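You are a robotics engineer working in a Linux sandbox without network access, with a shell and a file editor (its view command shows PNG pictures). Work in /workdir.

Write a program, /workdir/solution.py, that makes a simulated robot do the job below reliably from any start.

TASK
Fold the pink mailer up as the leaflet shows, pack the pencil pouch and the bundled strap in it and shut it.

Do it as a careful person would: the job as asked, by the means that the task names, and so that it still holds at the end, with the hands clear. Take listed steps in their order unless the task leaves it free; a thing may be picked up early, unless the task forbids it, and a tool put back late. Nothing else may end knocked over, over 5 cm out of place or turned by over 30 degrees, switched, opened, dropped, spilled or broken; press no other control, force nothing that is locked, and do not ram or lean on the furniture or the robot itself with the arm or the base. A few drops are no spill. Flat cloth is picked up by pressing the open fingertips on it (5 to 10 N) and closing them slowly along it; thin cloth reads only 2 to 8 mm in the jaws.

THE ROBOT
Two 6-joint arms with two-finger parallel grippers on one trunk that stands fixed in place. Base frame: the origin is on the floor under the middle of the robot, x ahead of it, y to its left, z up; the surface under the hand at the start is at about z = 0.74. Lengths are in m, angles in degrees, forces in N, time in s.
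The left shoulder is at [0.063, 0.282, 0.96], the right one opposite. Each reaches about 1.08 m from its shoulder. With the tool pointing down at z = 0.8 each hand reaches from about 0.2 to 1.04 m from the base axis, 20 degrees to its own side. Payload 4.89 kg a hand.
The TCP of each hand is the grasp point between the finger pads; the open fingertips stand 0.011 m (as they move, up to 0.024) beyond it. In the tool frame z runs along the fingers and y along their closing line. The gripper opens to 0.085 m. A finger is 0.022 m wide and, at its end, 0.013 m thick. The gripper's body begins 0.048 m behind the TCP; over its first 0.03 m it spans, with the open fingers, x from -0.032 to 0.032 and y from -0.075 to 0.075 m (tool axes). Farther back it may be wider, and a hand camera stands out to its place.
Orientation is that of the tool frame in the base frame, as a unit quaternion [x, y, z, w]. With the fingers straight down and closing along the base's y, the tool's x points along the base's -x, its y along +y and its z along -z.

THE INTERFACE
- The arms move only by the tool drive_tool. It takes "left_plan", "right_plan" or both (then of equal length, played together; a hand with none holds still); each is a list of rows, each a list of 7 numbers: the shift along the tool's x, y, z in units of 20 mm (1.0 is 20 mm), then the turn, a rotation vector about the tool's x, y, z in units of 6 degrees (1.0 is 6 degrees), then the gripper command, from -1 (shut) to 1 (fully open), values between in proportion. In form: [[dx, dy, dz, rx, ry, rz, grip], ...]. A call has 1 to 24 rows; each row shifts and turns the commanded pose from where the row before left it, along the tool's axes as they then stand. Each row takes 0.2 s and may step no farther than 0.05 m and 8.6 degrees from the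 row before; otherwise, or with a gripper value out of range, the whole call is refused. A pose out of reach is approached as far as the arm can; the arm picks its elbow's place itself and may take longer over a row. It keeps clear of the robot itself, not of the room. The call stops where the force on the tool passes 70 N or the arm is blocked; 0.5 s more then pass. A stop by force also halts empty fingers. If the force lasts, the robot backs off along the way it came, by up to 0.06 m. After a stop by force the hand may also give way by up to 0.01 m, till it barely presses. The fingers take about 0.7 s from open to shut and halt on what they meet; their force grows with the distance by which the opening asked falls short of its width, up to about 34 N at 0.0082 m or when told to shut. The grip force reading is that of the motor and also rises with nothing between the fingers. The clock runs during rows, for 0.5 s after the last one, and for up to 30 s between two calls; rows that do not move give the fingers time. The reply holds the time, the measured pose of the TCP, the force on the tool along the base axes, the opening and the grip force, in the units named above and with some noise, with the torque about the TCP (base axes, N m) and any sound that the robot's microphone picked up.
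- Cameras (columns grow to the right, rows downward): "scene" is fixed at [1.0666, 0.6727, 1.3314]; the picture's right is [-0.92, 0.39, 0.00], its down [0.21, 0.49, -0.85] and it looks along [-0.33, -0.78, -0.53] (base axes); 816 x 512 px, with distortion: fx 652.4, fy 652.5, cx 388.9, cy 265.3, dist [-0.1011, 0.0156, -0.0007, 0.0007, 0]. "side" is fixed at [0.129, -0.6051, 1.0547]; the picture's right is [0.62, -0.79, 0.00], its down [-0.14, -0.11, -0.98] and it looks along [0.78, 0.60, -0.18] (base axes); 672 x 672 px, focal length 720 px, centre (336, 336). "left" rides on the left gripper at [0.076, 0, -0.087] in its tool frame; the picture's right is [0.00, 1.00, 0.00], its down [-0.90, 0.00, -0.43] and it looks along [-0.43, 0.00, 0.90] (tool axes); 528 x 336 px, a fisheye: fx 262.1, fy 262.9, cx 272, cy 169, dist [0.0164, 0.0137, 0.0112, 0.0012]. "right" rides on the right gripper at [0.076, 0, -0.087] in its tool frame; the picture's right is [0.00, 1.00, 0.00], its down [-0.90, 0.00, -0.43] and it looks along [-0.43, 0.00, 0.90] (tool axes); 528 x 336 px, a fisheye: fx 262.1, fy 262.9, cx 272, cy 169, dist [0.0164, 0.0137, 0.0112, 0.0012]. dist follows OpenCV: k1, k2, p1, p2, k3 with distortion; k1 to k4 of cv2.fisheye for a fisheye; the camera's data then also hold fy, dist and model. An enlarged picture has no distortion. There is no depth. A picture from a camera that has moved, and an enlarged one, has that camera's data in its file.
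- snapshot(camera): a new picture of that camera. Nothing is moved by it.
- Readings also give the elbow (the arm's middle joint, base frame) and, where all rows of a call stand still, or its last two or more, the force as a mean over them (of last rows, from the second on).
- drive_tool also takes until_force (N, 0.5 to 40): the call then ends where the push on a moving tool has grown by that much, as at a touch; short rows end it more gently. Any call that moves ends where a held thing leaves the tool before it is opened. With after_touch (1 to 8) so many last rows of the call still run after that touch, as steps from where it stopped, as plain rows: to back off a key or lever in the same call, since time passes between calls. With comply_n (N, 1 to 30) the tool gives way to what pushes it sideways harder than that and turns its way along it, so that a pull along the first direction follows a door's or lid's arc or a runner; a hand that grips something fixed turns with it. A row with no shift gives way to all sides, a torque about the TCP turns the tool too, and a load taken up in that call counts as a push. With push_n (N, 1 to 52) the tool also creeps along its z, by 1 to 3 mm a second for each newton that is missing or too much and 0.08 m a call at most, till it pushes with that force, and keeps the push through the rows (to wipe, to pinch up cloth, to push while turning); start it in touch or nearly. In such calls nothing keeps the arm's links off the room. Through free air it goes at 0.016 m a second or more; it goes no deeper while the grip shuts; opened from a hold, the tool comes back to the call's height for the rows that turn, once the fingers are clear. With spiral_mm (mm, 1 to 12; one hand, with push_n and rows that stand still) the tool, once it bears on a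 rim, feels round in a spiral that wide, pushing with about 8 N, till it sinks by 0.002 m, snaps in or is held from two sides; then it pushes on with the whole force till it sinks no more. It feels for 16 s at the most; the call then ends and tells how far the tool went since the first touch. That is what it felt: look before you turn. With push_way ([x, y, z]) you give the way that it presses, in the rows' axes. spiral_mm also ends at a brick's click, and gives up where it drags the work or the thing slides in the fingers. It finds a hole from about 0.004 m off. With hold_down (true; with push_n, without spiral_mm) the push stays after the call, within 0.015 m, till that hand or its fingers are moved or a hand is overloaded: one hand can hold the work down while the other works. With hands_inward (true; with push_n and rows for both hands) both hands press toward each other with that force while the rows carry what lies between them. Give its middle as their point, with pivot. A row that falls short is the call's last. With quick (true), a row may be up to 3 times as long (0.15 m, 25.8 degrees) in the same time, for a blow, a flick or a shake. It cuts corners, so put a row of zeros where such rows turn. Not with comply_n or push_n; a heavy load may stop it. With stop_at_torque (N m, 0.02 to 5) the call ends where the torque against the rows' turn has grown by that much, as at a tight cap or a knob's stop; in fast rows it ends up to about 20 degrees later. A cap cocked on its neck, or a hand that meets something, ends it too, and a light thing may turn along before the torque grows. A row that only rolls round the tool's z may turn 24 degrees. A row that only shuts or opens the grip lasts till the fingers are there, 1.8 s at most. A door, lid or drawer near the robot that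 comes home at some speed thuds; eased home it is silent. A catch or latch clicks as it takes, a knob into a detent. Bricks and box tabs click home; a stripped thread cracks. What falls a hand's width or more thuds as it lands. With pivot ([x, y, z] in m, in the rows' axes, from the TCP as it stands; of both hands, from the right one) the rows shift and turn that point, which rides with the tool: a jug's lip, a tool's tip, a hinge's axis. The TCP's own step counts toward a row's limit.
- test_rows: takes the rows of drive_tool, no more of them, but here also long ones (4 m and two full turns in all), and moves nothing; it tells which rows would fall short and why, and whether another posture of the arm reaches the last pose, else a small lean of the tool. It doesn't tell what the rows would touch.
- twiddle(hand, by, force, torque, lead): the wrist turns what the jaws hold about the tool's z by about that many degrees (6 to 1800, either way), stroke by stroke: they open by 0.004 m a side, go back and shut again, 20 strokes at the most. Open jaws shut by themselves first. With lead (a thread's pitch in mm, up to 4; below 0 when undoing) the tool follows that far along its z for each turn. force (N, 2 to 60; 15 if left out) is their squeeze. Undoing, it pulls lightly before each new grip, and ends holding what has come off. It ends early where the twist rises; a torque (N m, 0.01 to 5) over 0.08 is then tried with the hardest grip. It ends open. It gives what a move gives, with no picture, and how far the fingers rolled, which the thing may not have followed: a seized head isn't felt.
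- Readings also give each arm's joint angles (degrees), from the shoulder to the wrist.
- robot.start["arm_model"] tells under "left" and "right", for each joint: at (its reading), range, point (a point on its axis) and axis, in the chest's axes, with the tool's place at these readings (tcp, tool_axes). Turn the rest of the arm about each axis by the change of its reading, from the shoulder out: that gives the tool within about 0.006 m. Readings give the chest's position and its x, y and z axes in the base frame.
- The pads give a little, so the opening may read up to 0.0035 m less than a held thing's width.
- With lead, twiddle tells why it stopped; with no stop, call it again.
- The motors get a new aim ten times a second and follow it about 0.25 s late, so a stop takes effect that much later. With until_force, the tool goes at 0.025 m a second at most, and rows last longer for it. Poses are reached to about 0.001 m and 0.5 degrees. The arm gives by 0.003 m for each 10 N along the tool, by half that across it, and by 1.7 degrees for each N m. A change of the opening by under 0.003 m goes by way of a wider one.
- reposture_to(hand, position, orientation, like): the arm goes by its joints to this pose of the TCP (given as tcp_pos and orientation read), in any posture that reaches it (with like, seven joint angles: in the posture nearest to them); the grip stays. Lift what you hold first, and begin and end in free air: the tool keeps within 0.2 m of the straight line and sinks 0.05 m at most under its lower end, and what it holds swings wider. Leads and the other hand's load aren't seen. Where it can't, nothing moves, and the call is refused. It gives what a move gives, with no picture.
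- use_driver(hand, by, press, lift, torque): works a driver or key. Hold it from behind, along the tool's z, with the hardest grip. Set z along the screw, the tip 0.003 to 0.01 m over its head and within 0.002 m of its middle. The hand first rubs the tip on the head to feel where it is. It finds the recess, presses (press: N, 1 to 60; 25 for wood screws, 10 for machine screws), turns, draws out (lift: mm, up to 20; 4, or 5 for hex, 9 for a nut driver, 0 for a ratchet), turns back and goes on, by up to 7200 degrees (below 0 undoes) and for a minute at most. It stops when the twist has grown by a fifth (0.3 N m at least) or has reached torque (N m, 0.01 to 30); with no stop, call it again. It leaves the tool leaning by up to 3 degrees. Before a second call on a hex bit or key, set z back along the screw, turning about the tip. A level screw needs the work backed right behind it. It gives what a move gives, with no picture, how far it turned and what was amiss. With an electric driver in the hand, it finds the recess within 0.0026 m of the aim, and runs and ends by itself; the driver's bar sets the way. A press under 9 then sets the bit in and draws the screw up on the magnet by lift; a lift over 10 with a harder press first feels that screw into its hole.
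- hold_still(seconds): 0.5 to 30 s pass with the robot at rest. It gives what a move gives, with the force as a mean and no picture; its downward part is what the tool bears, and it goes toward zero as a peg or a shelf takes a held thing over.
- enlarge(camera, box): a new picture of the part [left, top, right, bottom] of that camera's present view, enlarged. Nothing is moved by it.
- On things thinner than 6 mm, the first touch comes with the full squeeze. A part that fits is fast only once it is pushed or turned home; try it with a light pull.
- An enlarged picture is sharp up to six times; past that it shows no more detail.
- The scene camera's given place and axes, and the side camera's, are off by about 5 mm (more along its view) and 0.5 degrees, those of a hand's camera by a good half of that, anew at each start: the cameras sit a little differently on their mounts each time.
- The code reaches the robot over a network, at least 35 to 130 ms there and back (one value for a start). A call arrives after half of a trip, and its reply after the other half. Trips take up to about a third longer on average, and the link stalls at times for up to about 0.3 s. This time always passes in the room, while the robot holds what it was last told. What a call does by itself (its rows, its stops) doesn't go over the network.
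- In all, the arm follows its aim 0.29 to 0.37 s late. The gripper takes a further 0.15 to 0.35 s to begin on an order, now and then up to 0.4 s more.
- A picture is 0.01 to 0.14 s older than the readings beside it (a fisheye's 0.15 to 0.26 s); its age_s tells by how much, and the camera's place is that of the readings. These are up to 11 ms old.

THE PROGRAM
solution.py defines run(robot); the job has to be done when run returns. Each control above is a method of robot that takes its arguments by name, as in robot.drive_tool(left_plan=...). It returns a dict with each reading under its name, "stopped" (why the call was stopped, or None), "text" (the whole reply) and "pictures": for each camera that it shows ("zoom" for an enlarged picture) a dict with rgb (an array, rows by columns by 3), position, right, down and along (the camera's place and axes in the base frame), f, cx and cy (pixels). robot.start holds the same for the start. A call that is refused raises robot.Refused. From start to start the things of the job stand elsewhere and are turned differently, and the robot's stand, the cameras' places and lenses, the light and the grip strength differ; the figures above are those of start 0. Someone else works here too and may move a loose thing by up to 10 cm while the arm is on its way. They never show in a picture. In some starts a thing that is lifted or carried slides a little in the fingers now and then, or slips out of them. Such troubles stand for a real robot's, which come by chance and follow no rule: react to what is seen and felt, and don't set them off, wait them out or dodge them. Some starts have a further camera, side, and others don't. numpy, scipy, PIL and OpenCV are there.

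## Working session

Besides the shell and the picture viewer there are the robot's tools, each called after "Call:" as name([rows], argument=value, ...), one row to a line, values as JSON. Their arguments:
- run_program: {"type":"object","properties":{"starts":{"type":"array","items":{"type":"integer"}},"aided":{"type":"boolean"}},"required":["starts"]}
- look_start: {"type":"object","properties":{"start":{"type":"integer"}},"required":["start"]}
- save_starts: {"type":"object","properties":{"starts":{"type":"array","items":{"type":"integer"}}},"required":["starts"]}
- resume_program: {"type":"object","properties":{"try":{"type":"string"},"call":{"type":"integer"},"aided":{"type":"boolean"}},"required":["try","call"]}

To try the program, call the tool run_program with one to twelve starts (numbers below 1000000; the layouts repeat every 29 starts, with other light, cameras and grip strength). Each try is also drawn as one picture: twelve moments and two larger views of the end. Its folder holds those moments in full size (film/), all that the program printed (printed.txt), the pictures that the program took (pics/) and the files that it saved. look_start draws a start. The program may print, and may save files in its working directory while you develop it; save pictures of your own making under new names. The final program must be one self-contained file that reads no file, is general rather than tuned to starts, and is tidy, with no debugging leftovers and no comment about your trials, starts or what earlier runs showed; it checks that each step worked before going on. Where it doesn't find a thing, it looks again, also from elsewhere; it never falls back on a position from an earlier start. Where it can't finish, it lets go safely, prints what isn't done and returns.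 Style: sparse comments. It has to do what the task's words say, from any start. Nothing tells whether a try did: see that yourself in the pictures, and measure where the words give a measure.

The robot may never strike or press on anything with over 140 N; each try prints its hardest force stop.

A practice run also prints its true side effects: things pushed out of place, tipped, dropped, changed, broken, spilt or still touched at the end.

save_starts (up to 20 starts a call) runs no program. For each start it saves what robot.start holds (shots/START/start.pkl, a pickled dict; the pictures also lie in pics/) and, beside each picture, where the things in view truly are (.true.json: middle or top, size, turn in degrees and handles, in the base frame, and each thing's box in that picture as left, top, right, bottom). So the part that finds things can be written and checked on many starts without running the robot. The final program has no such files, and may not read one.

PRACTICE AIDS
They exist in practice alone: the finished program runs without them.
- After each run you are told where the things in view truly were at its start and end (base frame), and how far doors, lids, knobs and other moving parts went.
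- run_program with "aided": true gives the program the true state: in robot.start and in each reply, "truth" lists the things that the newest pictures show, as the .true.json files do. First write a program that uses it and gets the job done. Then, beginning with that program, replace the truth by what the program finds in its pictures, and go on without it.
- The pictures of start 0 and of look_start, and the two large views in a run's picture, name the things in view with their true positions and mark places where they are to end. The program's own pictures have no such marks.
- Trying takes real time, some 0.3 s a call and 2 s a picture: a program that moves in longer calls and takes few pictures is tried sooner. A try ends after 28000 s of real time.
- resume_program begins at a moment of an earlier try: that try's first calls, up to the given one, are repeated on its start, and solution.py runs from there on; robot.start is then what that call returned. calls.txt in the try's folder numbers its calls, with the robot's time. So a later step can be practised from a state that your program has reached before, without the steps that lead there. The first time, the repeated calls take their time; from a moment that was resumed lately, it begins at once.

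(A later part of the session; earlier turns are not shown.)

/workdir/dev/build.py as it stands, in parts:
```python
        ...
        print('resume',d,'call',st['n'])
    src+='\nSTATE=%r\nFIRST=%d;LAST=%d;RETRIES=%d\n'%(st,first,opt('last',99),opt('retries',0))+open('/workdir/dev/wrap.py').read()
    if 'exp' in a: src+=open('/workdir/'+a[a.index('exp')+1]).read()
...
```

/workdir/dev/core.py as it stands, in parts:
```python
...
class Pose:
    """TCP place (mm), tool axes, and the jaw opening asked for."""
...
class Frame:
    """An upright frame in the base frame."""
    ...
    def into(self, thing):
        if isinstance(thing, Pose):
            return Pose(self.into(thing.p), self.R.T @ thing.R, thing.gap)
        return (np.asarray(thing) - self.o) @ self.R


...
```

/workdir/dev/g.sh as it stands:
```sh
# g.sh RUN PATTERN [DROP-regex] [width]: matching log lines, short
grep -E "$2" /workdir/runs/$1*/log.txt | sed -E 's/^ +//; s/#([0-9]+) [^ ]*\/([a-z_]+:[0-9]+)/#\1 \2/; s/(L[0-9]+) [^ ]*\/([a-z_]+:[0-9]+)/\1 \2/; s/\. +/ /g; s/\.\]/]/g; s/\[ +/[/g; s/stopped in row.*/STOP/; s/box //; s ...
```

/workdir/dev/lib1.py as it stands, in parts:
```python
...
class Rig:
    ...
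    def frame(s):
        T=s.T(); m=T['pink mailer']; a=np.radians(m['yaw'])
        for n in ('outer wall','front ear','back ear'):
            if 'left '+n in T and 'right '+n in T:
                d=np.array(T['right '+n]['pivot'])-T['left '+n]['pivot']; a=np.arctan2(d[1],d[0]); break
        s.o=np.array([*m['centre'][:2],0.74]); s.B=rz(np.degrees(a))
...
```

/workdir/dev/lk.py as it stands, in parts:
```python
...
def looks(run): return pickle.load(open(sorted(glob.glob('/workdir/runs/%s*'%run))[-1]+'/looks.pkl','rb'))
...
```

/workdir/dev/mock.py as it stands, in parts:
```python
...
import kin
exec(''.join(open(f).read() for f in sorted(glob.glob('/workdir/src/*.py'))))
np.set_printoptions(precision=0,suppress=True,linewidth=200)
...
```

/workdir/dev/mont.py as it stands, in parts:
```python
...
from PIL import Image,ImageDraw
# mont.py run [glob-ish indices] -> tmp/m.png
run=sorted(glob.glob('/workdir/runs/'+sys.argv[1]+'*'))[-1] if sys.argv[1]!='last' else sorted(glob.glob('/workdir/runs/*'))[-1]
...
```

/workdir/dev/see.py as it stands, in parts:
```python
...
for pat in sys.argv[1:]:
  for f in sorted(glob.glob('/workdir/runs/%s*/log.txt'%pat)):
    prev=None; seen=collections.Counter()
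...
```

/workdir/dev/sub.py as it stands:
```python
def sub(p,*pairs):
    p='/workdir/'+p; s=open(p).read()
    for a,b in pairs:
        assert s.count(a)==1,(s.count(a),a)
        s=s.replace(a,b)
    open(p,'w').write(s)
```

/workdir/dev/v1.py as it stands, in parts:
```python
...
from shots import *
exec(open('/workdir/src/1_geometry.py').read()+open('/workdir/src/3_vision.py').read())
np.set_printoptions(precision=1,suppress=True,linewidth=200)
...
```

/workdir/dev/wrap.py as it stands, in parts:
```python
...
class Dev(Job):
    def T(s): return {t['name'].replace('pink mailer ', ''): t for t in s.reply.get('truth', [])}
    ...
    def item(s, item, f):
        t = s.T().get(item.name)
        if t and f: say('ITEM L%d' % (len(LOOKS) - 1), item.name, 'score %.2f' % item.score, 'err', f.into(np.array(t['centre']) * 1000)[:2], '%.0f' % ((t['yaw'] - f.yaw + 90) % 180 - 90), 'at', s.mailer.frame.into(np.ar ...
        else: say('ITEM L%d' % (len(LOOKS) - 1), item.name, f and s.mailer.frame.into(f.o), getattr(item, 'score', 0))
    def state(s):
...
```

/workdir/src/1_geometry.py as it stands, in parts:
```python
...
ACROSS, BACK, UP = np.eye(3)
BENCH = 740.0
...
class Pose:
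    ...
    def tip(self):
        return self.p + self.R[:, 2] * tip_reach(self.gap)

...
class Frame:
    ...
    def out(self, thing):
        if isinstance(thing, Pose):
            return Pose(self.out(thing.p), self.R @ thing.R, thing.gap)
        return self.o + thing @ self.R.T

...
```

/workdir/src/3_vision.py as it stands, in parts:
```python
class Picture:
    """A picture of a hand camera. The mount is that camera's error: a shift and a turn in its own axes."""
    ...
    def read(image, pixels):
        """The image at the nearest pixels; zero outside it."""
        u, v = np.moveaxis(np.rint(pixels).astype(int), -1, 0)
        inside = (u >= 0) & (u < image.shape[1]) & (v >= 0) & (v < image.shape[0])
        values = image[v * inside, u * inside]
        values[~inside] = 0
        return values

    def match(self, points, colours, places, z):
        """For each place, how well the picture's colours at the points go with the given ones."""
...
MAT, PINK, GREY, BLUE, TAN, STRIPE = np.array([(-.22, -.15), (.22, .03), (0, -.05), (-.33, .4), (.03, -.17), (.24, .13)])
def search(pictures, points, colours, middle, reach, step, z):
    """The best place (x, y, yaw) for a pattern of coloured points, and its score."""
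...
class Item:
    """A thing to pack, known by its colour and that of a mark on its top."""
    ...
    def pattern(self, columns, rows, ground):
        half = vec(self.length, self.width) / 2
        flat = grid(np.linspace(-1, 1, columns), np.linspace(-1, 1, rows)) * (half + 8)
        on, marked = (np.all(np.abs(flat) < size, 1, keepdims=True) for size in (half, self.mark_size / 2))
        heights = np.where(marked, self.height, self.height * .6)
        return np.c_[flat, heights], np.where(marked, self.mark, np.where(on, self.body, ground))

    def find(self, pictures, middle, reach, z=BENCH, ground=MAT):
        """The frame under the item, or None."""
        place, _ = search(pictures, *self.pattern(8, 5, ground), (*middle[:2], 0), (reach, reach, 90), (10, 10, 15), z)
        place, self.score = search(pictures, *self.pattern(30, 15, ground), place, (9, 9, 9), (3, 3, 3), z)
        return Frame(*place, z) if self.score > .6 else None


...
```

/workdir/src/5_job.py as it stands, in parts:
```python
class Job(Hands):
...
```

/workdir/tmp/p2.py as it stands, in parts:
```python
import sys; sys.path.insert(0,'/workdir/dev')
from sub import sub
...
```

```bash
cd /workdir; ls runs/067_start9 runs/067_start9/pics | head -70 | tr '\n' ' '; grep -n "ITEM" runs/067_start9/log.txt; sed -n 204,216p runs/067_start9/calls.txt | cut -c1-150; for r in runs/067_start*; do echo $r $(grep -E "clasp_ears" $r/log.txt | grep -oE "[fb]=[0-9]+(\([0-9]+\))?" | tr '\n' ' ' | tail -c 75) "| nudge:" $(grep -E "SEE.*nudge" $r/log.txt | grep -oE " b=[0-9]+(\([0-9]+\))?") ; done
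```

```text
runs/067_start9: calls.txt film film.png log.txt looks.pkl pics printed.txt solution.py states.pkl x_216.png  runs/067_start9/pics: 000_left.json 000_left.png 000_right.json 000_right.png 000_scene.json 000_scene.png 000_side.json 000_side.png 004_left.json 004_left.png 005_right.json 005_right.png 009_left.json 009_left.png 010_right.json 010_right.png 020_right.json 020_right.png 027_left.json 027_left.png 028_right.json 028_right.png 037_left.json 037_left.png 038_right.json 038_right.png 047_left.json 047_left.png 060_left.json 060_left.png 073_left.json 073_left.png 074_right.json 074_right.png 084_left.json 084_left.png 085_right.json 085_right.png 097_left.json 097_left.png 098_right.json 098_right.png 106_right.json 106_right.png 120_right.json 120_right.png 126_left.json 126_left.png 127_right.json 127_right.png 135_left.json 135_left.png 148_left.json 148_left.png 156_left.json 156_left.png 174_right.json 5:ITEM L1 pencil pouch score 0.87 err [2.2 1.7] -1 at [-278.9  146.5    9. ]
6:ITEM L1 bundled strap score 0.87 err [ 0.6 -2. ] -0 at [200.3 169.    8. ]
182:ITEM L20 pencil pouch score 0.93 err [0.6 1.6] -0 at [-211.   207.4    9. ]
204 416.8 s drive_tool
205 417.9 s drive_tool
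206 420.7 s drive_tool
207 421.8 s hold_still
208 421.8 s snapshot
209 423.9 s drive_tool
210 425.8 s drive_tool
211 427.5 s drive_tool
212 428.6 s drive_tool
213 428.7 s snapshot
214 428.7 s snapshot
215 428.8 s enlarge
216 428.9 s enlarge
runs/067_start0 b=82 f=84 b=83 f=85 b=83 f=86 b=86 f=86 b=86 f=87 b=87 f=87 b=87 f=87 b=87 | nudge: b=83
runs/067_start1 b=82 f=85 b=83 f=85 b=83 f=85 b=84 f=86 b=86 f=86 b=86 f=86 b=86 f=86 b=86 | nudge: b=84
runs/067_start14 b=81 f=84 b=82 f=84 b=82 f=86 b=85 f=88 b=87 f=88 b=87 f=88 b=87 f=88 b=87 | nudge: b=82
runs/067_start2 f=84 b=81 f=84 b=81 f=84 b=81 f=85 b=81 f=85 b=82 f=85 b=82 f=85(87) b=82 | nudge: b=82
runs/067_start4 b=80 f=83 b=80 f=84 b=80 f=84 b=82 f=86 b=83 f=86 b=83 f=86 b=83 f=86 b=83 | nudge: b=82
runs/067_start6 f=84 b=80 f=84 b=81 f=86 b=83 f=91 b=87 f=91 b=88 f=91 b=88 f=91(87) b=88 | nudge: b=82
runs/067_start7 b=82 f=85 b=82 f=85 b=82 f=85 b=83 f=88 b=87 f=88 b=87 f=88 b=87 f=88 b=87 | nudge: b=83
runs/067_start9 b=83 f=85 b=83 f=85 b=83 f=86 b=84 f=88 b=86 f=88 b=87 f=88 b=87 f=88 b=87 | nudge: b=84
```

View /workdir/runs/067_start9/x_216.png

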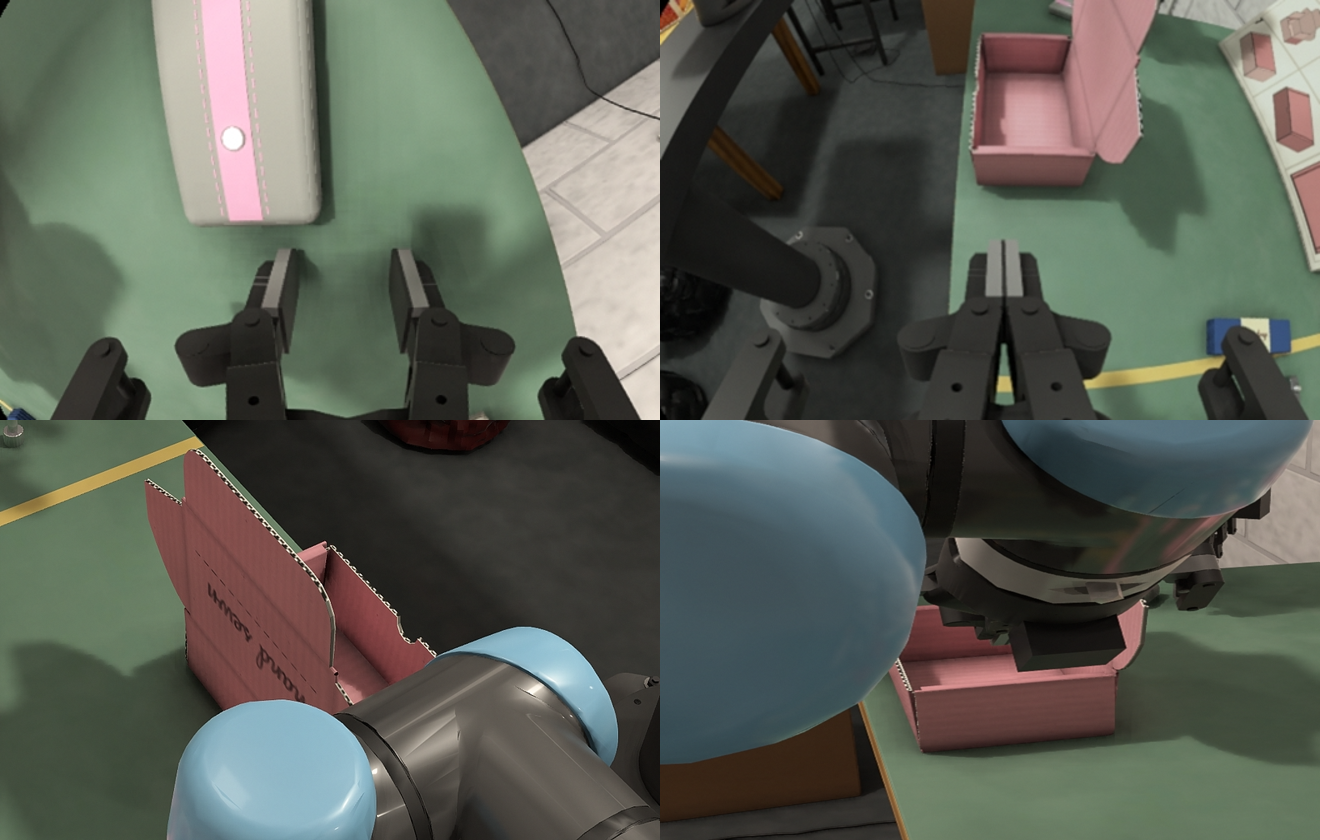

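```bash
cd /workdir; bash dev/g.sh 067_start2 "clasp|nudge" "lfe|lbe|rfe|rbe" | cut -c1-110 | tail -16;  bash dev/g.sh 067_start6 "clasp" "lfe|lbe|rfe|rbe" | cut -c1-110 | tail -10
```

```text
#138 clasp_ears:962 l [-88 7 18] w3.1 F [-1 -0 -0] 0.1 0.7 y-0.1 t0 | f=84 b=80
#139 clasp_ears:963 l [-87 7 19] w2.8 F [-1 -1 -2] 0.1 0.7 y-0.1 t0 | f=84 b=80
#140 clasp_ears:963 l [-87 6 20] w2.8 F [-1 1 -4] 0.1 0.7 y0.2 t0 | f=84 b=80
#141 clasp_ears:964 r [30 -57 34] w50.3 F [0 -0 0] 0.1 -0.3 y-0.1 t0 | f=84 b=80
#142 clasp_ears:964 r [59 -61 86] w50.3 F [-0 1 -0] 0.1 -0.3 y-0.1 t0 | f=84 b=80
#143 clasp_ears:970 l [-87 6 19] w2.8 F [-0 0 1] 0.1 -0.3 y-0.1 t0 | f=84 b=80
#144 clasp_ears:970 l [-87 6 18] w2.8 F [-1 -1 4] 0.1 -0.3 y-0.1 t0 | f=84 b=80
#145 clasp_ears:970 l [-87 6 18] w2.8 F [-1 -2 6] 0.1 -0.3 y-0.1 t0 | f=84 b=80
#146 clasp_ears:970 l [-87 6 18] w2.8 F [-1 -1 8] 0.1 -0.3 y-0.1 t0 | f=84 b=80
#147 clasp_ears:970 l [-87 6 18] w3.1 F [1 -0 10] 0.1 -0.3 y-0.1 t0 | f=84 b=81
#148 clasp_ears:970 l [-87 6 18] w2.7 F [-1 -3 13] 0.1 -0.3 y-0.1 t0 | f=84 b=81
#149 clasp_ears:970 l [-87 6 18] w2.7 F [-1 -3 14] 0.1 -0.3 y-0.1 t0 | f=84 b=81
#150 clasp_ears:970 l [-87 6 17] w2.7 F [-0 -5 16] 0.1 -0.3 y-0.1 t0 | f=85 b=81
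#151 clasp_ears:971 l [-87 6 17] w3.2 F [1 -1 6] 0.1 -0.3 y-0.1 t0 | f=85 b=82
#152 clasp_ears:973 r [222 -31 170] w0.0 F [-1 0 0] 0.1 -0.3 y0.2 t0 | f=85 b=82
SEE #154 L17 clasp_ears:973 True [0.88, 0.89] 0.7 -0.5 y0.3 t0 | f=85(87) b=82
#147 clasp_ears:963 l [-87 7 20] w3.2 F [1 0 2] 1.0 1.0 y-0.2 t0 | f=84 b=80
#148 clasp_ears:964 r [32 -56 35] w49.9 F [-0 0 -0] 1.0 1.0 y-0.2 t0 | f=84 b=80
#149 clasp_ears:964 r [62 -63 85] w49.9 F [0 0 0] 0.0 1.1 y-0.2 t0 | f=84 b=80
#150 clasp_ears:970 l [-88 7 20] w3.2 F [0 -0 7] 0.0 1.1 y-0.2 t0 | f=84 b=80
#151 clasp_ears:970 l [-88 7 20] w3.2 F [1 -3 12] 0.0 1.1 y-0.2 t0 | f=84 b=81
#152 clasp_ears:970 l [-88 7 18] w3.2 F [1 -3 16] 0.0 1.1 y-0.2 t0 | f=86 b=83
#153 clasp_ears:970 l [-87 7 13] w3.2 F [0 -3 12] 0.0 1.1 y-0.2 t0 | f=91 b=87
#154 clasp_ears:971 l [-88 6 13] w3.2 F [1 2 4] -0.0 0.1 y-0.5 t0 | f=91 b=88
#155 clasp_ears:973 r [219 -30 169] w0.1 F [-0 1 1] -1.0 0.1 y-0.1 t0 | f=91 b=88
SEE #157 L18 clasp_ears:973 True [0.88, 0.88] -0.2 -1.3 y-0.1 t0 | f=91(87) b=88
```

```bash
cd /workdir; bash dev/g.sh 067_start4 "second_wing|shut|press_home" "lfe|lbe|rfe|rbe|lo|ro|li|ri|lw|rw" | cut -c1-110 | grep -E "rt=|SEE" | awk 'NR%2==1' | head -20; for r in runs/067_start*; do echo $r $(grep -E "SEE.*(nudge|clasp)" $r/log.txt | grep -oE " b=[0-9]+(\([0-9]+\))?") $(python - <<E
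import pickle
L=pickle.load(open('$r/looks.pkl','rb'))
i=[k for k,l in enumerate(L) if 'clasp' in l['where']][0]
print([round(L[k]['state']['angle']['back'],1) for k in (i+1,)], [round(L[k]['truth']['back wall']['now'],1) if 'back wall' in L[k]['truth'] else None for k in (i-1,i)])
E
); done
```

```text
#277 second_wing:1222 r [87 -56 96] w28.0 F [-0 -0 -1] -0.2 1.0 y-0.5 t0 | f=86 b=84 t=58 lt=88 rt=86
#279 second_wing:1223 r [89 -8 44] w9.6 F [-0 0 0] 1.8 0.0 y-0.5 t0 | f=86 b=84 t=58 lt=88 rt=86
#281 second_wing:1224 r [87 -8 44] w9.6 F [-1 1 3] -2.2 -0.9 y0.5 t1 | f=86 b=84 t=58 lt=88 rt=85
#283 fold_wing:1196 l [-167 98 138] w0.0 F [-0 1 -0] -1.2 -0.9 y0.5 t1 | f=86 b=84 t=58 lt=88 rt=85
#285 fold_wing:1197 l [-44 50 105] w0.0 F [-1 -1 -0] -1.2 0.1 y-0.5 t1 | l=-6 t=58 lt=87 rt=85
#287 second_wing:1227 r [86 -8 43] w9.6 F [0 -0 2] -1.2 0.1 y-0.5 t0 | f=86 b=86 lt=87 rt=85
#289 second_wing:1228 r [85 -69 111] w27.6 F [-0 -0 0] -2.2 0.1 y-0.2 t0 | f=86 lt=87 rt=84
SEE #293 L31 second_wing:1229 True [0.95, 0.95] -0.2 0.6 y-0.5 t0 | lt=87(90) rt=84(90)
#296 shut:1252 r [97 0 59] w0.1 F [0 0 0] -0.2 0.6 y-0.8 t0 | f=86 b=86 t=58 lt=87 rt=84  STOP
#299 shut:1254 l [-22 57 234] w32.5 F [-1 0 1] -0.2 0.6 y-0.8 t0 | f=86 b=86 t=58 lt=87 rt=84
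#301 shut:1255 l [-22 53 161] w33.0 F [1 -1 3] -0.2 0.6 y-0.8 t0 | f=86 b=86 t=103 lt=87 rt=84
#303 shut:1257 l [-22 -16 106] w33.9 F [0 -4 5] -0.2 0.6 y-0.8 t0 | f=86 l=53 t=111 lt=87 rt=84
#305 shut:1259 l [-22 -30 79] w31.9 F [1 -1 2] -1.2 1.6 y-0.8 t0 | f=86 l=77 t=95 lt=87 rt=84  STOP
#307 shut:1260 l [-23 -32 152] w31.7 F [-0 1 -0] -1.2 1.6 y-0.8 t0 | f=86 b=87 l=96 t=83 lt=87 rt=84
#310 shut:1263 r [220 -28 168] w0.1 F [0 -0 0] -1.2 1.6 y-0.8 t0 | f=86 b=87 l=96 t=83 lt=87 rt=84
#312 press_home:1268 l [0 -21 59] w0.0 F [-0 -1 1] -1.2 1.6 y-0.8 t0 | f=86 b=87 l=96 t=83 lt=87 rt=84  STOP
#314 press_home:1269 l [1 -25 58] w0.0 F [-0 4 15] -1.2 1.6 y-0.8 t0 | f=86 b=91 l=91 t=88 lt=87 rt=84
#316 press_home:1272 l [1 -29 137] w0.0 F [-0 0 -0] -1.2 0.6 y-0.8 t0 | f=86 b=91 l=91 t=88 lt=87 rt=84
SEE #321 L32 press_home:1273 True [0.82, 0.82] -0.5 -3.3 y-0.6 t0 | lt=87(90) rt=84(90)
runs/067_start0 b=83 b=87 [86.6] [82.9, 86.6]
runs/067_start1 b=84 b=86 [85.9] [83.5, 86.1]
runs/067_start14 b=82 b=87 [87.2] [82.4, 87.1]
runs/067_start2 b=82 b=82 [81.7] [82.4, 81.5]
runs/067_start4 b=82 b=83 [83.7] [81.7, 83.3]
runs/067_start6 b=82 b=88 [87.5] [82.3, 87.5]
runs/067_start7 b=83 b=87 [87.5] [82.7, 87.1]
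runs/067_start9 b=84 b=87 [87.0] [83.7, 86.6]
```

```bash
cd /workdir; cat > dev/inhand.py <<'E'
import sys,glob,pickle
exec(''.join(open(f).read() for f in sorted(glob.glob('/workdir/src/*.py'))))
np.set_printoptions(precision=1,suppress=True,linewidth=200)
items=Job.__new__(Job); I=[Item('pencil pouch', (125, 50, 18), GREY, STRIPE, (125, 12)),Item('bundled strap', (110, 36, 16), BLUE, TAN, (42, 36))]
for pat in sys.argv[1:]:
  for d in sorted(glob.glob('/workdir/runs/%s*'%pat)):
    try: L=pickle.load(open(d+'/looks.pkl','rb'))
    except Exception: continue
    for n,l in enumerate(L):
        h=l['hands'][0]; p,R,g=l['poses'][h]
        if len(l['hands'])>1 or not 30<g<54 or 'pi' not in l['where'] and 'pack' not in l['where']: continue
        it=I[0] if g>42 else I[1]; t=l['truth'].get(it.name)
        if not t: continue
        c=np.array(t['centre'])*1000; tip=Pose(p,R,g).tip(); lean=np.degrees(np.arccos(-R[2,2]))
        z=tip[2]-4-11*np.sin(np.radians(lean)); P=Picture(l['data'][0],np.array(l['state']['mount'][h]))
        f=it.find([P],tip,40,z)
        print(d[-11:],n,it.name[-5:],h[0],'lean %.0f'%lean,'true',R.T@(c-tip),'dz %.1f'%(c[2]-it.height/2-z),'tilt',t.get('tilt'),'score %.2f'%it.score,'err',f and R.T@np.r_[(f.o-c)[:2],0])
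E
python dev/inhand.py 065 066 067
```

```text
065_start14 21 pouch l lean 0 true [-4.4  0.5 -1.8] dz -3.2 tilt 0 score 0.56 err None
065_start14 25 strap r lean 12 true [ 0.   0.4 -1.8] dz 0.1 tilt 0 score 0.65 err [-0.1  0.3  0. ]
/065_start3 21 pouch l lean 12 true [ 2.5  0.4 -1.9] dz -1.3 tilt 0 score 0.56 err None
/065_start3 25 strap r lean 0 true [-0.4 -0.3 -4.9] dz 0.9 tilt 0 score 0.73 err [ 1.   1.9 -0. ]
/065_start5 21 pouch l lean 0 true [-3.  -0.5 -5.7] dz 0.8 tilt 0 score 0.51 err None
/065_start5 25 strap r lean 0 true [ 0.4  0.1 -3.7] dz -0.3 tilt 0 score 0.77 err [-0.7  0.8  0. ]
/065_start8 22 pouch l lean 0 true [ 0.4  0.5 -5.3] dz 0.4 tilt 0 score 0.58 err None
/065_start8 26 strap r lean 0 true [-0.2  0.3 -3.7] dz -0.3 tilt 0 score 0.76 err [-1.5  0.2  0. ]
066_start10 21 pouch l lean 0 true [-2.7 -0.5 -6.3] dz 1.4 tilt 0 score 0.63 err [ 2.2 -0.1  0. ]
066_start10 25 strap r lean 0 true [ 2.4 -0.4 -1.6] dz -2.4 tilt 0 score 0.73 err [-0.7 -0.2 -0. ]
/066_start8 23 pouch l lean 0 true [-2.7 -0.1 -4.5] dz -0.5 tilt 0 score 0.54 err None
/066_start8 27 strap r lean 0 true [ 0.4 -0.1 -3.3] dz -0.7 tilt 0 score 0.76 err [0.2 0.8 0. ]
/067_start0 23 pouch l lean 0 true [ 0.1 -0.  -5.5] dz 0.5 tilt 0 score 0.55 err None
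/067_start0 27 strap r lean 0 true [-0.5  0.3 -3.7] dz -0.3 tilt 0 score 0.75 err [-1.4  2.   0. ]
/067_start1 21 pouch l lean 0 true [ 0.8  0.6 -5.1] dz 0.2 tilt 0 score 0.60 err [ 1.9 -0.1 -0. ]
/067_start1 25 strap r lean 0 true [ 0.8  0.3 -4.6] dz 0.7 tilt 0 score 0.70 err [-2.5  0.6  0. ]
067_start14 22 pouch l lean 0 true [ 0.7 -0.2 -5.3] dz 0.4 tilt 0 score 0.61 err [7.3 0.7 0. ]
067_start14 26 strap r lean 12 true [-1.  -0.3 -2.2] dz 0.6 tilt 0 score 0.66 err [-0.1  1.3  0. ]
/067_start2 22 pouch l lean 0 true [-2.   0.4 -5.3] dz 0.4 tilt 1 score 0.55 err None
/067_start2 26 strap r lean 0 true [ 3.1  0.1 -4. ] dz -0.0 tilt 0 score 0.78 err [-2.6  0.5  0. ]
/067_start4 21 pouch l lean 12 true [ 4.1 -0.3 -0.4] dz -3.1 tilt 1 score 0.54 err None
/067_start4 26 strap r lean 0 true [ 0.4  0.1 -5.4] dz 1.5 tilt 0 score 0.72 err [-1.5  0.3  0. ]
/067_start6 23 pouch l lean 0 true [-0.4 -0.1 -4.1] dz -0.8 tilt 0 score 0.56 err None
/067_start6 27 strap r lean 0 true [ 0.8  0.1 -4.3] dz 0.4 tilt 0 score 0.73 err [-1.5  3.3  0. ]
/067_start7 21 pouch l lean 22 true [-0.8  0.2 -1.6] dz 0.9 tilt 1 score 0.49 err None
/067_start7 25 strap r lean 0 true [ 0.6  0.3 -3.7] dz -0.3 tilt 1 score 0.77 err [-2.4  0.5  0. ]
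```

```bash
cd /workdir; python - <<'E'
import sys; sys.path.insert(0,'dev')
from sub import sub
sub('src/3_vision.py',("z=BENCH, ground=MAT):","z=BENCH, ground=MAT, least=.6):"),("if self.score > .6 else","if self.score > least else"))
sub('dev/inhand.py',("it.find([P],tip,40,z)","it.find([P],tip,40,z,least=.3)"),("        print(d[-11:]","        if it is I[0]: print(d[-11:]"))
import pickle,glob,numpy as np
from PIL import Image
ims=[]
for d,ns in (('067_start7',(21,22,25,26)),('067_start14',(22,23))):
    L=pickle.load(open('runs/%s/looks.pkl'%d,'rb'))
    ims+=[L[n]['data'][0]['rgb'] for n in ns]
Image.fromarray(np.vstack([np.hstack(ims[:3]),np.hstack(ims[3:])])).resize((1188,504)).save('tmp/m.png')
E
python dev/inhand.py 065 066 067
```

```text
065_start14 21 pouch l lean 0 true [-4.4  0.5 -1.8] dz -3.2 tilt 0 score 0.56 err [12.8 -0.3  0. ]
/065_start3 21 pouch l lean 12 true [ 2.5  0.4 -1.9] dz -1.3 tilt 0 score 0.56 err [ 2.7 -0.3 -0.6]
/065_start5 21 pouch l lean 0 true [-3.  -0.5 -5.7] dz 0.8 tilt 0 score 0.51 err [27.1  1.   0. ]
/065_start8 22 pouch l lean 0 true [ 0.4  0.5 -5.3] dz 0.4 tilt 0 score 0.58 err [17.5 -2.1  0. ]
066_start10 21 pouch l lean 0 true [-2.7 -0.5 -6.3] dz 1.4 tilt 0 score 0.63 err [ 2.2 -0.1  0. ]
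/066_start8 23 pouch l lean 0 true [-2.7 -0.1 -4.5] dz -0.5 tilt 0 score 0.54 err [21.5 -1.6 -0.1]
/067_start0 23 pouch l lean 0 true [ 0.1 -0.  -5.5] dz 0.5 tilt 0 score 0.55 err [27.3  1.3  0.2]
/067_start1 21 pouch l lean 0 true [ 0.8  0.6 -5.1] dz 0.2 tilt 0 score 0.60 err [ 1.9 -0.1 -0. ]
067_start14 22 pouch l lean 0 true [ 0.7 -0.2 -5.3] dz 0.4 tilt 0 score 0.61 err [7.3 0.7 0. ]
/067_start2 22 pouch l lean 0 true [-2.   0.4 -5.3] dz 0.4 tilt 1 score 0.55 err [ 4.   0.1 -0. ]
/067_start4 21 pouch l lean 12 true [ 4.1 -0.3 -0.4] dz -3.1 tilt 1 score 0.54 err [ 5.3 -0.2 -1.2]
/067_start6 23 pouch l lean 0 true [-0.4 -0.1 -4.1] dz -0.8 tilt 0 score 0.56 err [ 6.5 -1.2  0. ]
/067_start7 21 pouch l lean 22 true [-0.8  0.2 -1.6] dz 0.9 tilt 1 score 0.49 err [ 1.   1.3 -0.4]
```

View /workdir/tmp/m.png

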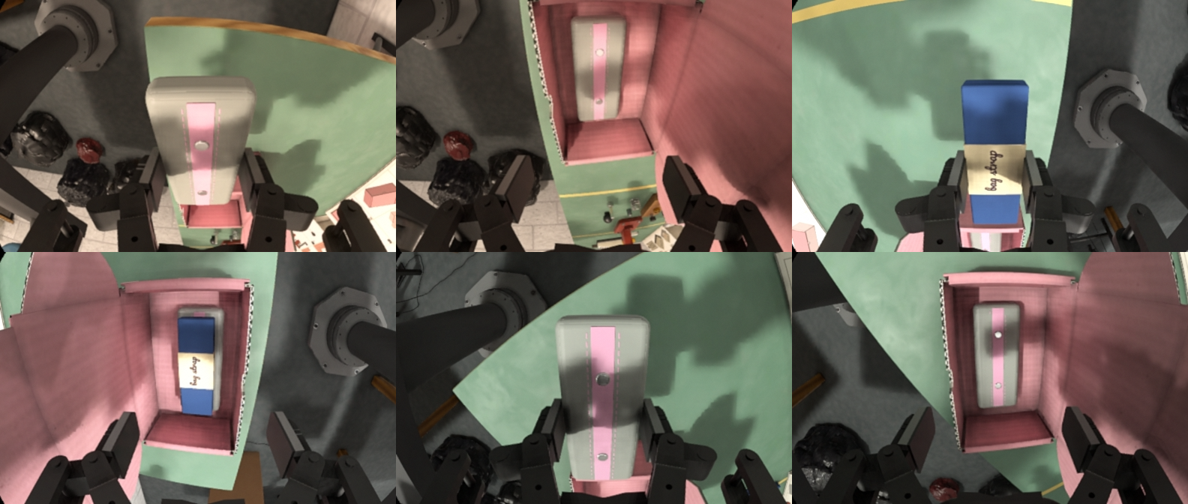

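```bash
cd /workdir; cp -r src tmp/src_067; cat > tmp/p3.py <<'E'
import sys; sys.path.insert(0,'/workdir/dev')
from sub import sub
sub('src/3_vision.py',
("z=BENCH, ground=MAT, least=.6):","z=BENCH, ground=MAT):"),
("""        place, self.score = search(pictures, *self.pattern(30, 15, ground), place, (9, 9, 9), (3, 3, 3), z)
        return Frame(*place, z) if self.score > least else None
""","""        place, score = search(pictures, *self.pattern(30, 15, ground), place, (9, 9, 9), (3, 3, 3), z)
        return Frame(*place, z) if score > .6 else None

    def slid(self, picture, frame):
        \"\"\"How far the item lies from the frame along its length, going by its end toward the frame's X.\"\"\"
        points, colours = self.pattern(60, 15, MAT)
        end, shifts = points[:, 0] > self.length / 2 - 20, np.arange(-35, 36)
        places = np.array([(*frame.out(shift * ACROSS)[:2], frame.yaw) for shift in shifts])
        return shifts[np.argmax(picture.match(points[end], colours[end], places, frame.o[2]))]
"""))
sub('dev/inhand.py',("f=it.find([P],tip,40,z,least=.3)","F=Frame(*tip[:2],np.degrees(np.arctan2(R[1,0],R[0,0])),z); s=it.slid(P,F)"),
("        if it is I[0]: print(d[-11:],n,it.name[-5:],h[0],'lean %.0f'%lean,'true',R.T@(c-tip),'dz %.1f'%(c[2]-it.height/2-z),'tilt',t.get('tilt'),'score %.2f'%it.score,'err',f and R.T@np.r_[(f.o-c)[:2],0])",
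"        print(d[-11:],n,it.name[-5:],h[0],'lean %.0f'%lean,'true',F.into(c)-(0,0,it.height/2),'seen',s)"))
sub('dev/wrap.py',("'score %.2f' % item.score, ",""),(", getattr(item, 'score', 0))",")"))
E
python tmp/p3.py; python dev/inhand.py 065 066 067
```

```text
065_start14 21 pouch l lean 0 true [-4.4 -0.5 -3.2] seen -5
065_start14 25 strap r lean 12 true [ 0.4 -0.4  0.1] seen 3
/065_start3 21 pouch l lean 12 true [ 2.8 -0.4 -1.3] seen 0
/065_start3 25 strap r lean 0 true [-0.3  0.3  0.9] seen 0
/065_start5 21 pouch l lean 0 true [-3.   0.5  0.8] seen -5
/065_start5 25 strap r lean 0 true [ 0.4 -0.  -0.3] seen 2
/065_start8 22 pouch l lean 0 true [ 0.4 -0.5  0.4] seen -5
/065_start8 26 strap r lean 0 true [-0.1 -0.3 -0.3] seen 0
066_start10 21 pouch l lean 0 true [-2.7  0.6  1.4] seen -2
066_start10 25 strap r lean 0 true [ 2.4  0.4 -2.4] seen 2
/066_start8 23 pouch l lean 0 true [-2.6  0.1 -0.5] seen -8
/066_start8 27 strap r lean 0 true [ 0.4  0.1 -0.7] seen 2
/067_start0 23 pouch l lean 0 true [0.1 0.  0.5] seen -2
/067_start0 27 strap r lean 0 true [-0.5 -0.3 -0.3] seen 0
/067_start1 21 pouch l lean 0 true [ 0.8 -0.6  0.2] seen -4
/067_start1 25 strap r lean 0 true [ 0.9 -0.3  0.7] seen 0
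067_start14 22 pouch l lean 0 true [0.7 0.2 0.4] seen -1
067_start14 26 strap r lean 12 true [-0.5  0.3  0.6] seen 2
/067_start2 22 pouch l lean 0 true [-2.  -0.4  0.4] seen -7
/067_start2 26 strap r lean 0 true [ 3.1 -0.1 -0. ] seen 3
/067_start4 21 pouch l lean 12 true [ 4.1  0.3 -3.1] seen 2
/067_start4 26 strap r lean 0 true [ 0.5 -0.1  1.5] seen 0
/067_start6 23 pouch l lean 0 true [-0.4  0.1 -0.8] seen 0
/067_start6 27 strap r lean 0 true [ 0.8 -0.1  0.4] seen 2
/067_start7 21 pouch l lean 22 true [-0.2 -0.2  0.9] seen 3
/067_start7 25 strap r lean 0 true [ 0.6 -0.3 -0.3] seen 0
```

```bash
cd /workdir && wc -l src/*.py && cat src/4_hands.py
```

```text
  231 src/1_geometry.py
  136 src/2_motion.py
  212 src/3_vision.py
  152 src/4_hands.py
  575 src/5_job.py
 1306 total


class Hands(Arms):
    """Moves and looks in the frame of the mailer."""

    def __init__(self, robot):
        super().__init__(robot)
        self.mailer = Mailer(Frame(0, 0, 0))
        self.mount = {hand: np.zeros(6) for hand in SIDE}

    def at(self, hand):
        return self.mailer.frame.into(self.aim[hand])

    def stands(self, hand):
        return self.mailer.frame.into(self.pose(hand))

    def reaches(self, hand, *poses):
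        return self.linkage[hand].reaches(*map(self.mailer.frame.out, poses))

    def clearance(self, *poses):
        """The least distance between the hand and the mailer on the way through the poses."""
        rim, parts = self.mailer.rim()[0], vec(((0, 0, -5), (13, 62, 29)), ((0, 0, -65), (19, 75, 30)),
                                               ((21, 0, -102), (76, 18, 18)), ((0, 0, -150), (40, 40, 55)))
        stops = [(a.p + t * (b.p - a.p), (a, b)[round(t)].R) for a, b in zip(poses, poses[1:]) for t in np.linspace(0, 1, 8)]
        return min(np.linalg.norm((np.abs((rim - p) @ R - middle) - half).clip(0), axis=1).min()
                   for p, R in stops for middle, half in parts)

    def both(self, paths, slack=20, **options):
        paths = {hand: [self.mailer.frame.out(pose) for pose in path] for hand, path in paths.items()}
        for _ in range(4):
            stopped = self.move(paths, **options)
            if 'left the tool' not in str(stopped) or 'push_n' in options:
                break
            hand, path = next(iter(paths.items()))
            done = min(np.argmin([np.linalg.norm(pose.p - self.aim[hand].p) for pose in path]) + 1, len(path) - 1)
            paths = {hand: path[done:] for hand, path in paths.items()}
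        if 'until_force' in options or 'push_n' in options:
            return stopped
        for hand, path in paths.items():
            if stopped or np.linalg.norm(self.pose(hand).p - path[-1].p) > slack:
                raise Trouble('the %s hand did not get to its place' % hand)

    def go(self, hand, *path, **options):
        return self.both({hand: path}, **options)

    def grip(self, hand, gap):
        self.go(hand, self.at(hand).jaws(gap))

    def push(self, hand, newtons, way, *path, **options):
        """Pushes that way along the path, or on the spot, and goes on pushing."""
        way = [float(v) for v in self.at(hand).R.T @ way]
        self.go(hand, *(path or [self.at(hand)] * 5), push_n=newtons, push_way=way, hold_down=True, **options)

    def lift(self, hand, by):
        self.rebase(hand)
        self.go(hand, self.at(hand).shifted(UP * by))

    def route(self, hand, goal, height):
        """The way to above the goal, with the fingertips at least so high."""
        frame, start = self.mailer.frame, self.at(hand).raised(height)
        return [start] + [frame.into(pose) for pose in self.across(hand, frame.out(start), frame.out(goal.raised(height)))]

    def travel(self, goals, height, *then):
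        routes = {hand: self.route(hand, goal, height) + list(then) for hand, goal in goals.items()}
        longest = max(map(len, routes.values()))
        self.both({hand: route + route[-1:] * (longest - len(route)) for hand, route in routes.items()})

    def approach(self, hand, pose, by, height):
        """Comes to the pose along the fingers."""
        self.travel({hand: pose.back(by)}, height, pose.back(by))
        if self.go(hand, pose, until_force=8) and np.linalg.norm(self.stands(hand).p - pose.p) > 7:
            raise Trouble('the %s hand has met something' % hand)

    def resisted(self, hand, newtons):
        return np.linalg.norm(self.force(hand)) > newtons

    def pin(self, hand, pose, newtons, height):
        self.travel({hand: pose}, height, pose.shifted(8 * UP))
        if not self.go(hand, pose.shifted(-6 * UP), until_force=3, step=3):
            raise Trouble('the %s hand found nothing to hold down' % hand)
        self.push(hand, newtons, -UP)

    def pinch(self, hand, pose, thickness):
        self.go(hand, pose, step=3)
        self.go(hand, pose)
        self.feel(hand, thickness)

    def feel(self, hand, thickness):
        if not thickness - 2.2 - .04 * thickness < self.gap(hand) < thickness + 4:
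            raise Trouble('the %s hand does not hold what it should' % hand)

    def release(self, hand, gap, by):
        self.grip(hand, gap)
        self.go(hand, self.at(hand).back(by))

    def stand_by(self, *hands, nearer=0, height=150):
        """The hands go to their own sides, from where their cameras see the mailer."""
        self.travel({hand: Pose.of_tip(vec(SIDE[hand] * (220 - nearer), -30 - nearer, 170), from_side(hand, 50))
                     for hand in hands}, height)

    def let_go(self):
        """Each hand puts down what it carries, opens a little, draws back and rises."""
        for hand in sorted(SIDE, key=lambda hand: -self.pose(hand).p[2]):
            if self.gap(hand) > max(30, self.aim[hand].gap + 8) and not self.resisted(hand, 4):
                self.move({hand: [self.aim[hand].shifted(UP * (BENCH - self.aim[hand].tip()[2]))]}, until_force=4)
            self.rebase(hand, min(FULL, self.gap(hand) + 25))
            here = self.aim[hand]
            clear = here.back(60 if here.tip()[2] < BENCH + 230 else 0)
            for pose in here, clear, clear.raised(BENCH + 250):
                self.move({hand: [pose]})

    def look(self, *hands):
        self.wait()
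        return [Picture(self.robot.snapshot(camera=hand)['pictures'][hand], self.mount[hand]) for hand in hands]

    def expect(self, angles):
        self.mailer = self.mailer.folded(angles)

    def recognise(self, pictures, unsure):
        """Brings the mailer's place and folds up to date, if the pictures show it."""
        wanted = [crease for name in unsure for crease in creases(name)]
        doubt = {name: 12 if name in wanted else 3 for name, angle in self.mailer.angle.items() if angle or name in wanted}
        for wide in False, True:
            mailer, frame = self.mailer, self.mailer.frame
            if wide:
                mailer = locate(mailer, pictures, (*frame.o[:2], frame.yaw), (130, 130, 50))
            mailer, share = fit(mailer, pictures, doubt)
            for name in unsure:
                mailer = refold(mailer, pictures, name)
            if unsure:
                mailer, share = fit(mailer, pictures, doubt)
            if share > .6:
                self.mailer = Mailer(mailer.frame, self.mailer.angle).folded({name: mailer.angle[name] for name in wanted})
                return True
        return False

    def watch(self, hands, *unsure):
        """Looks at the mailer with the cameras of these hands, where they are."""
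        if not any(self.recognise(self.look(*hands), unsure) for _ in range(2)):
            raise Trouble('the mailer is not to be seen')

    def inspect(self, hands, *unsure):
        """Looks at the mailer with free hands, if need be from several places."""
        for nearer in 0, 60, -50:
            self.stand_by(*hands, nearer=nearer)
            if self.recognise(self.look(*hands), unsure):
                return
        raise Trouble('the mailer is not to be seen')

    def require(self, name, least):
        if self.mailer.angle[name] < least:
            raise Trouble('the %s panel is folded by only %.0f degrees' % (name, self.mailer.angle[name]))
```

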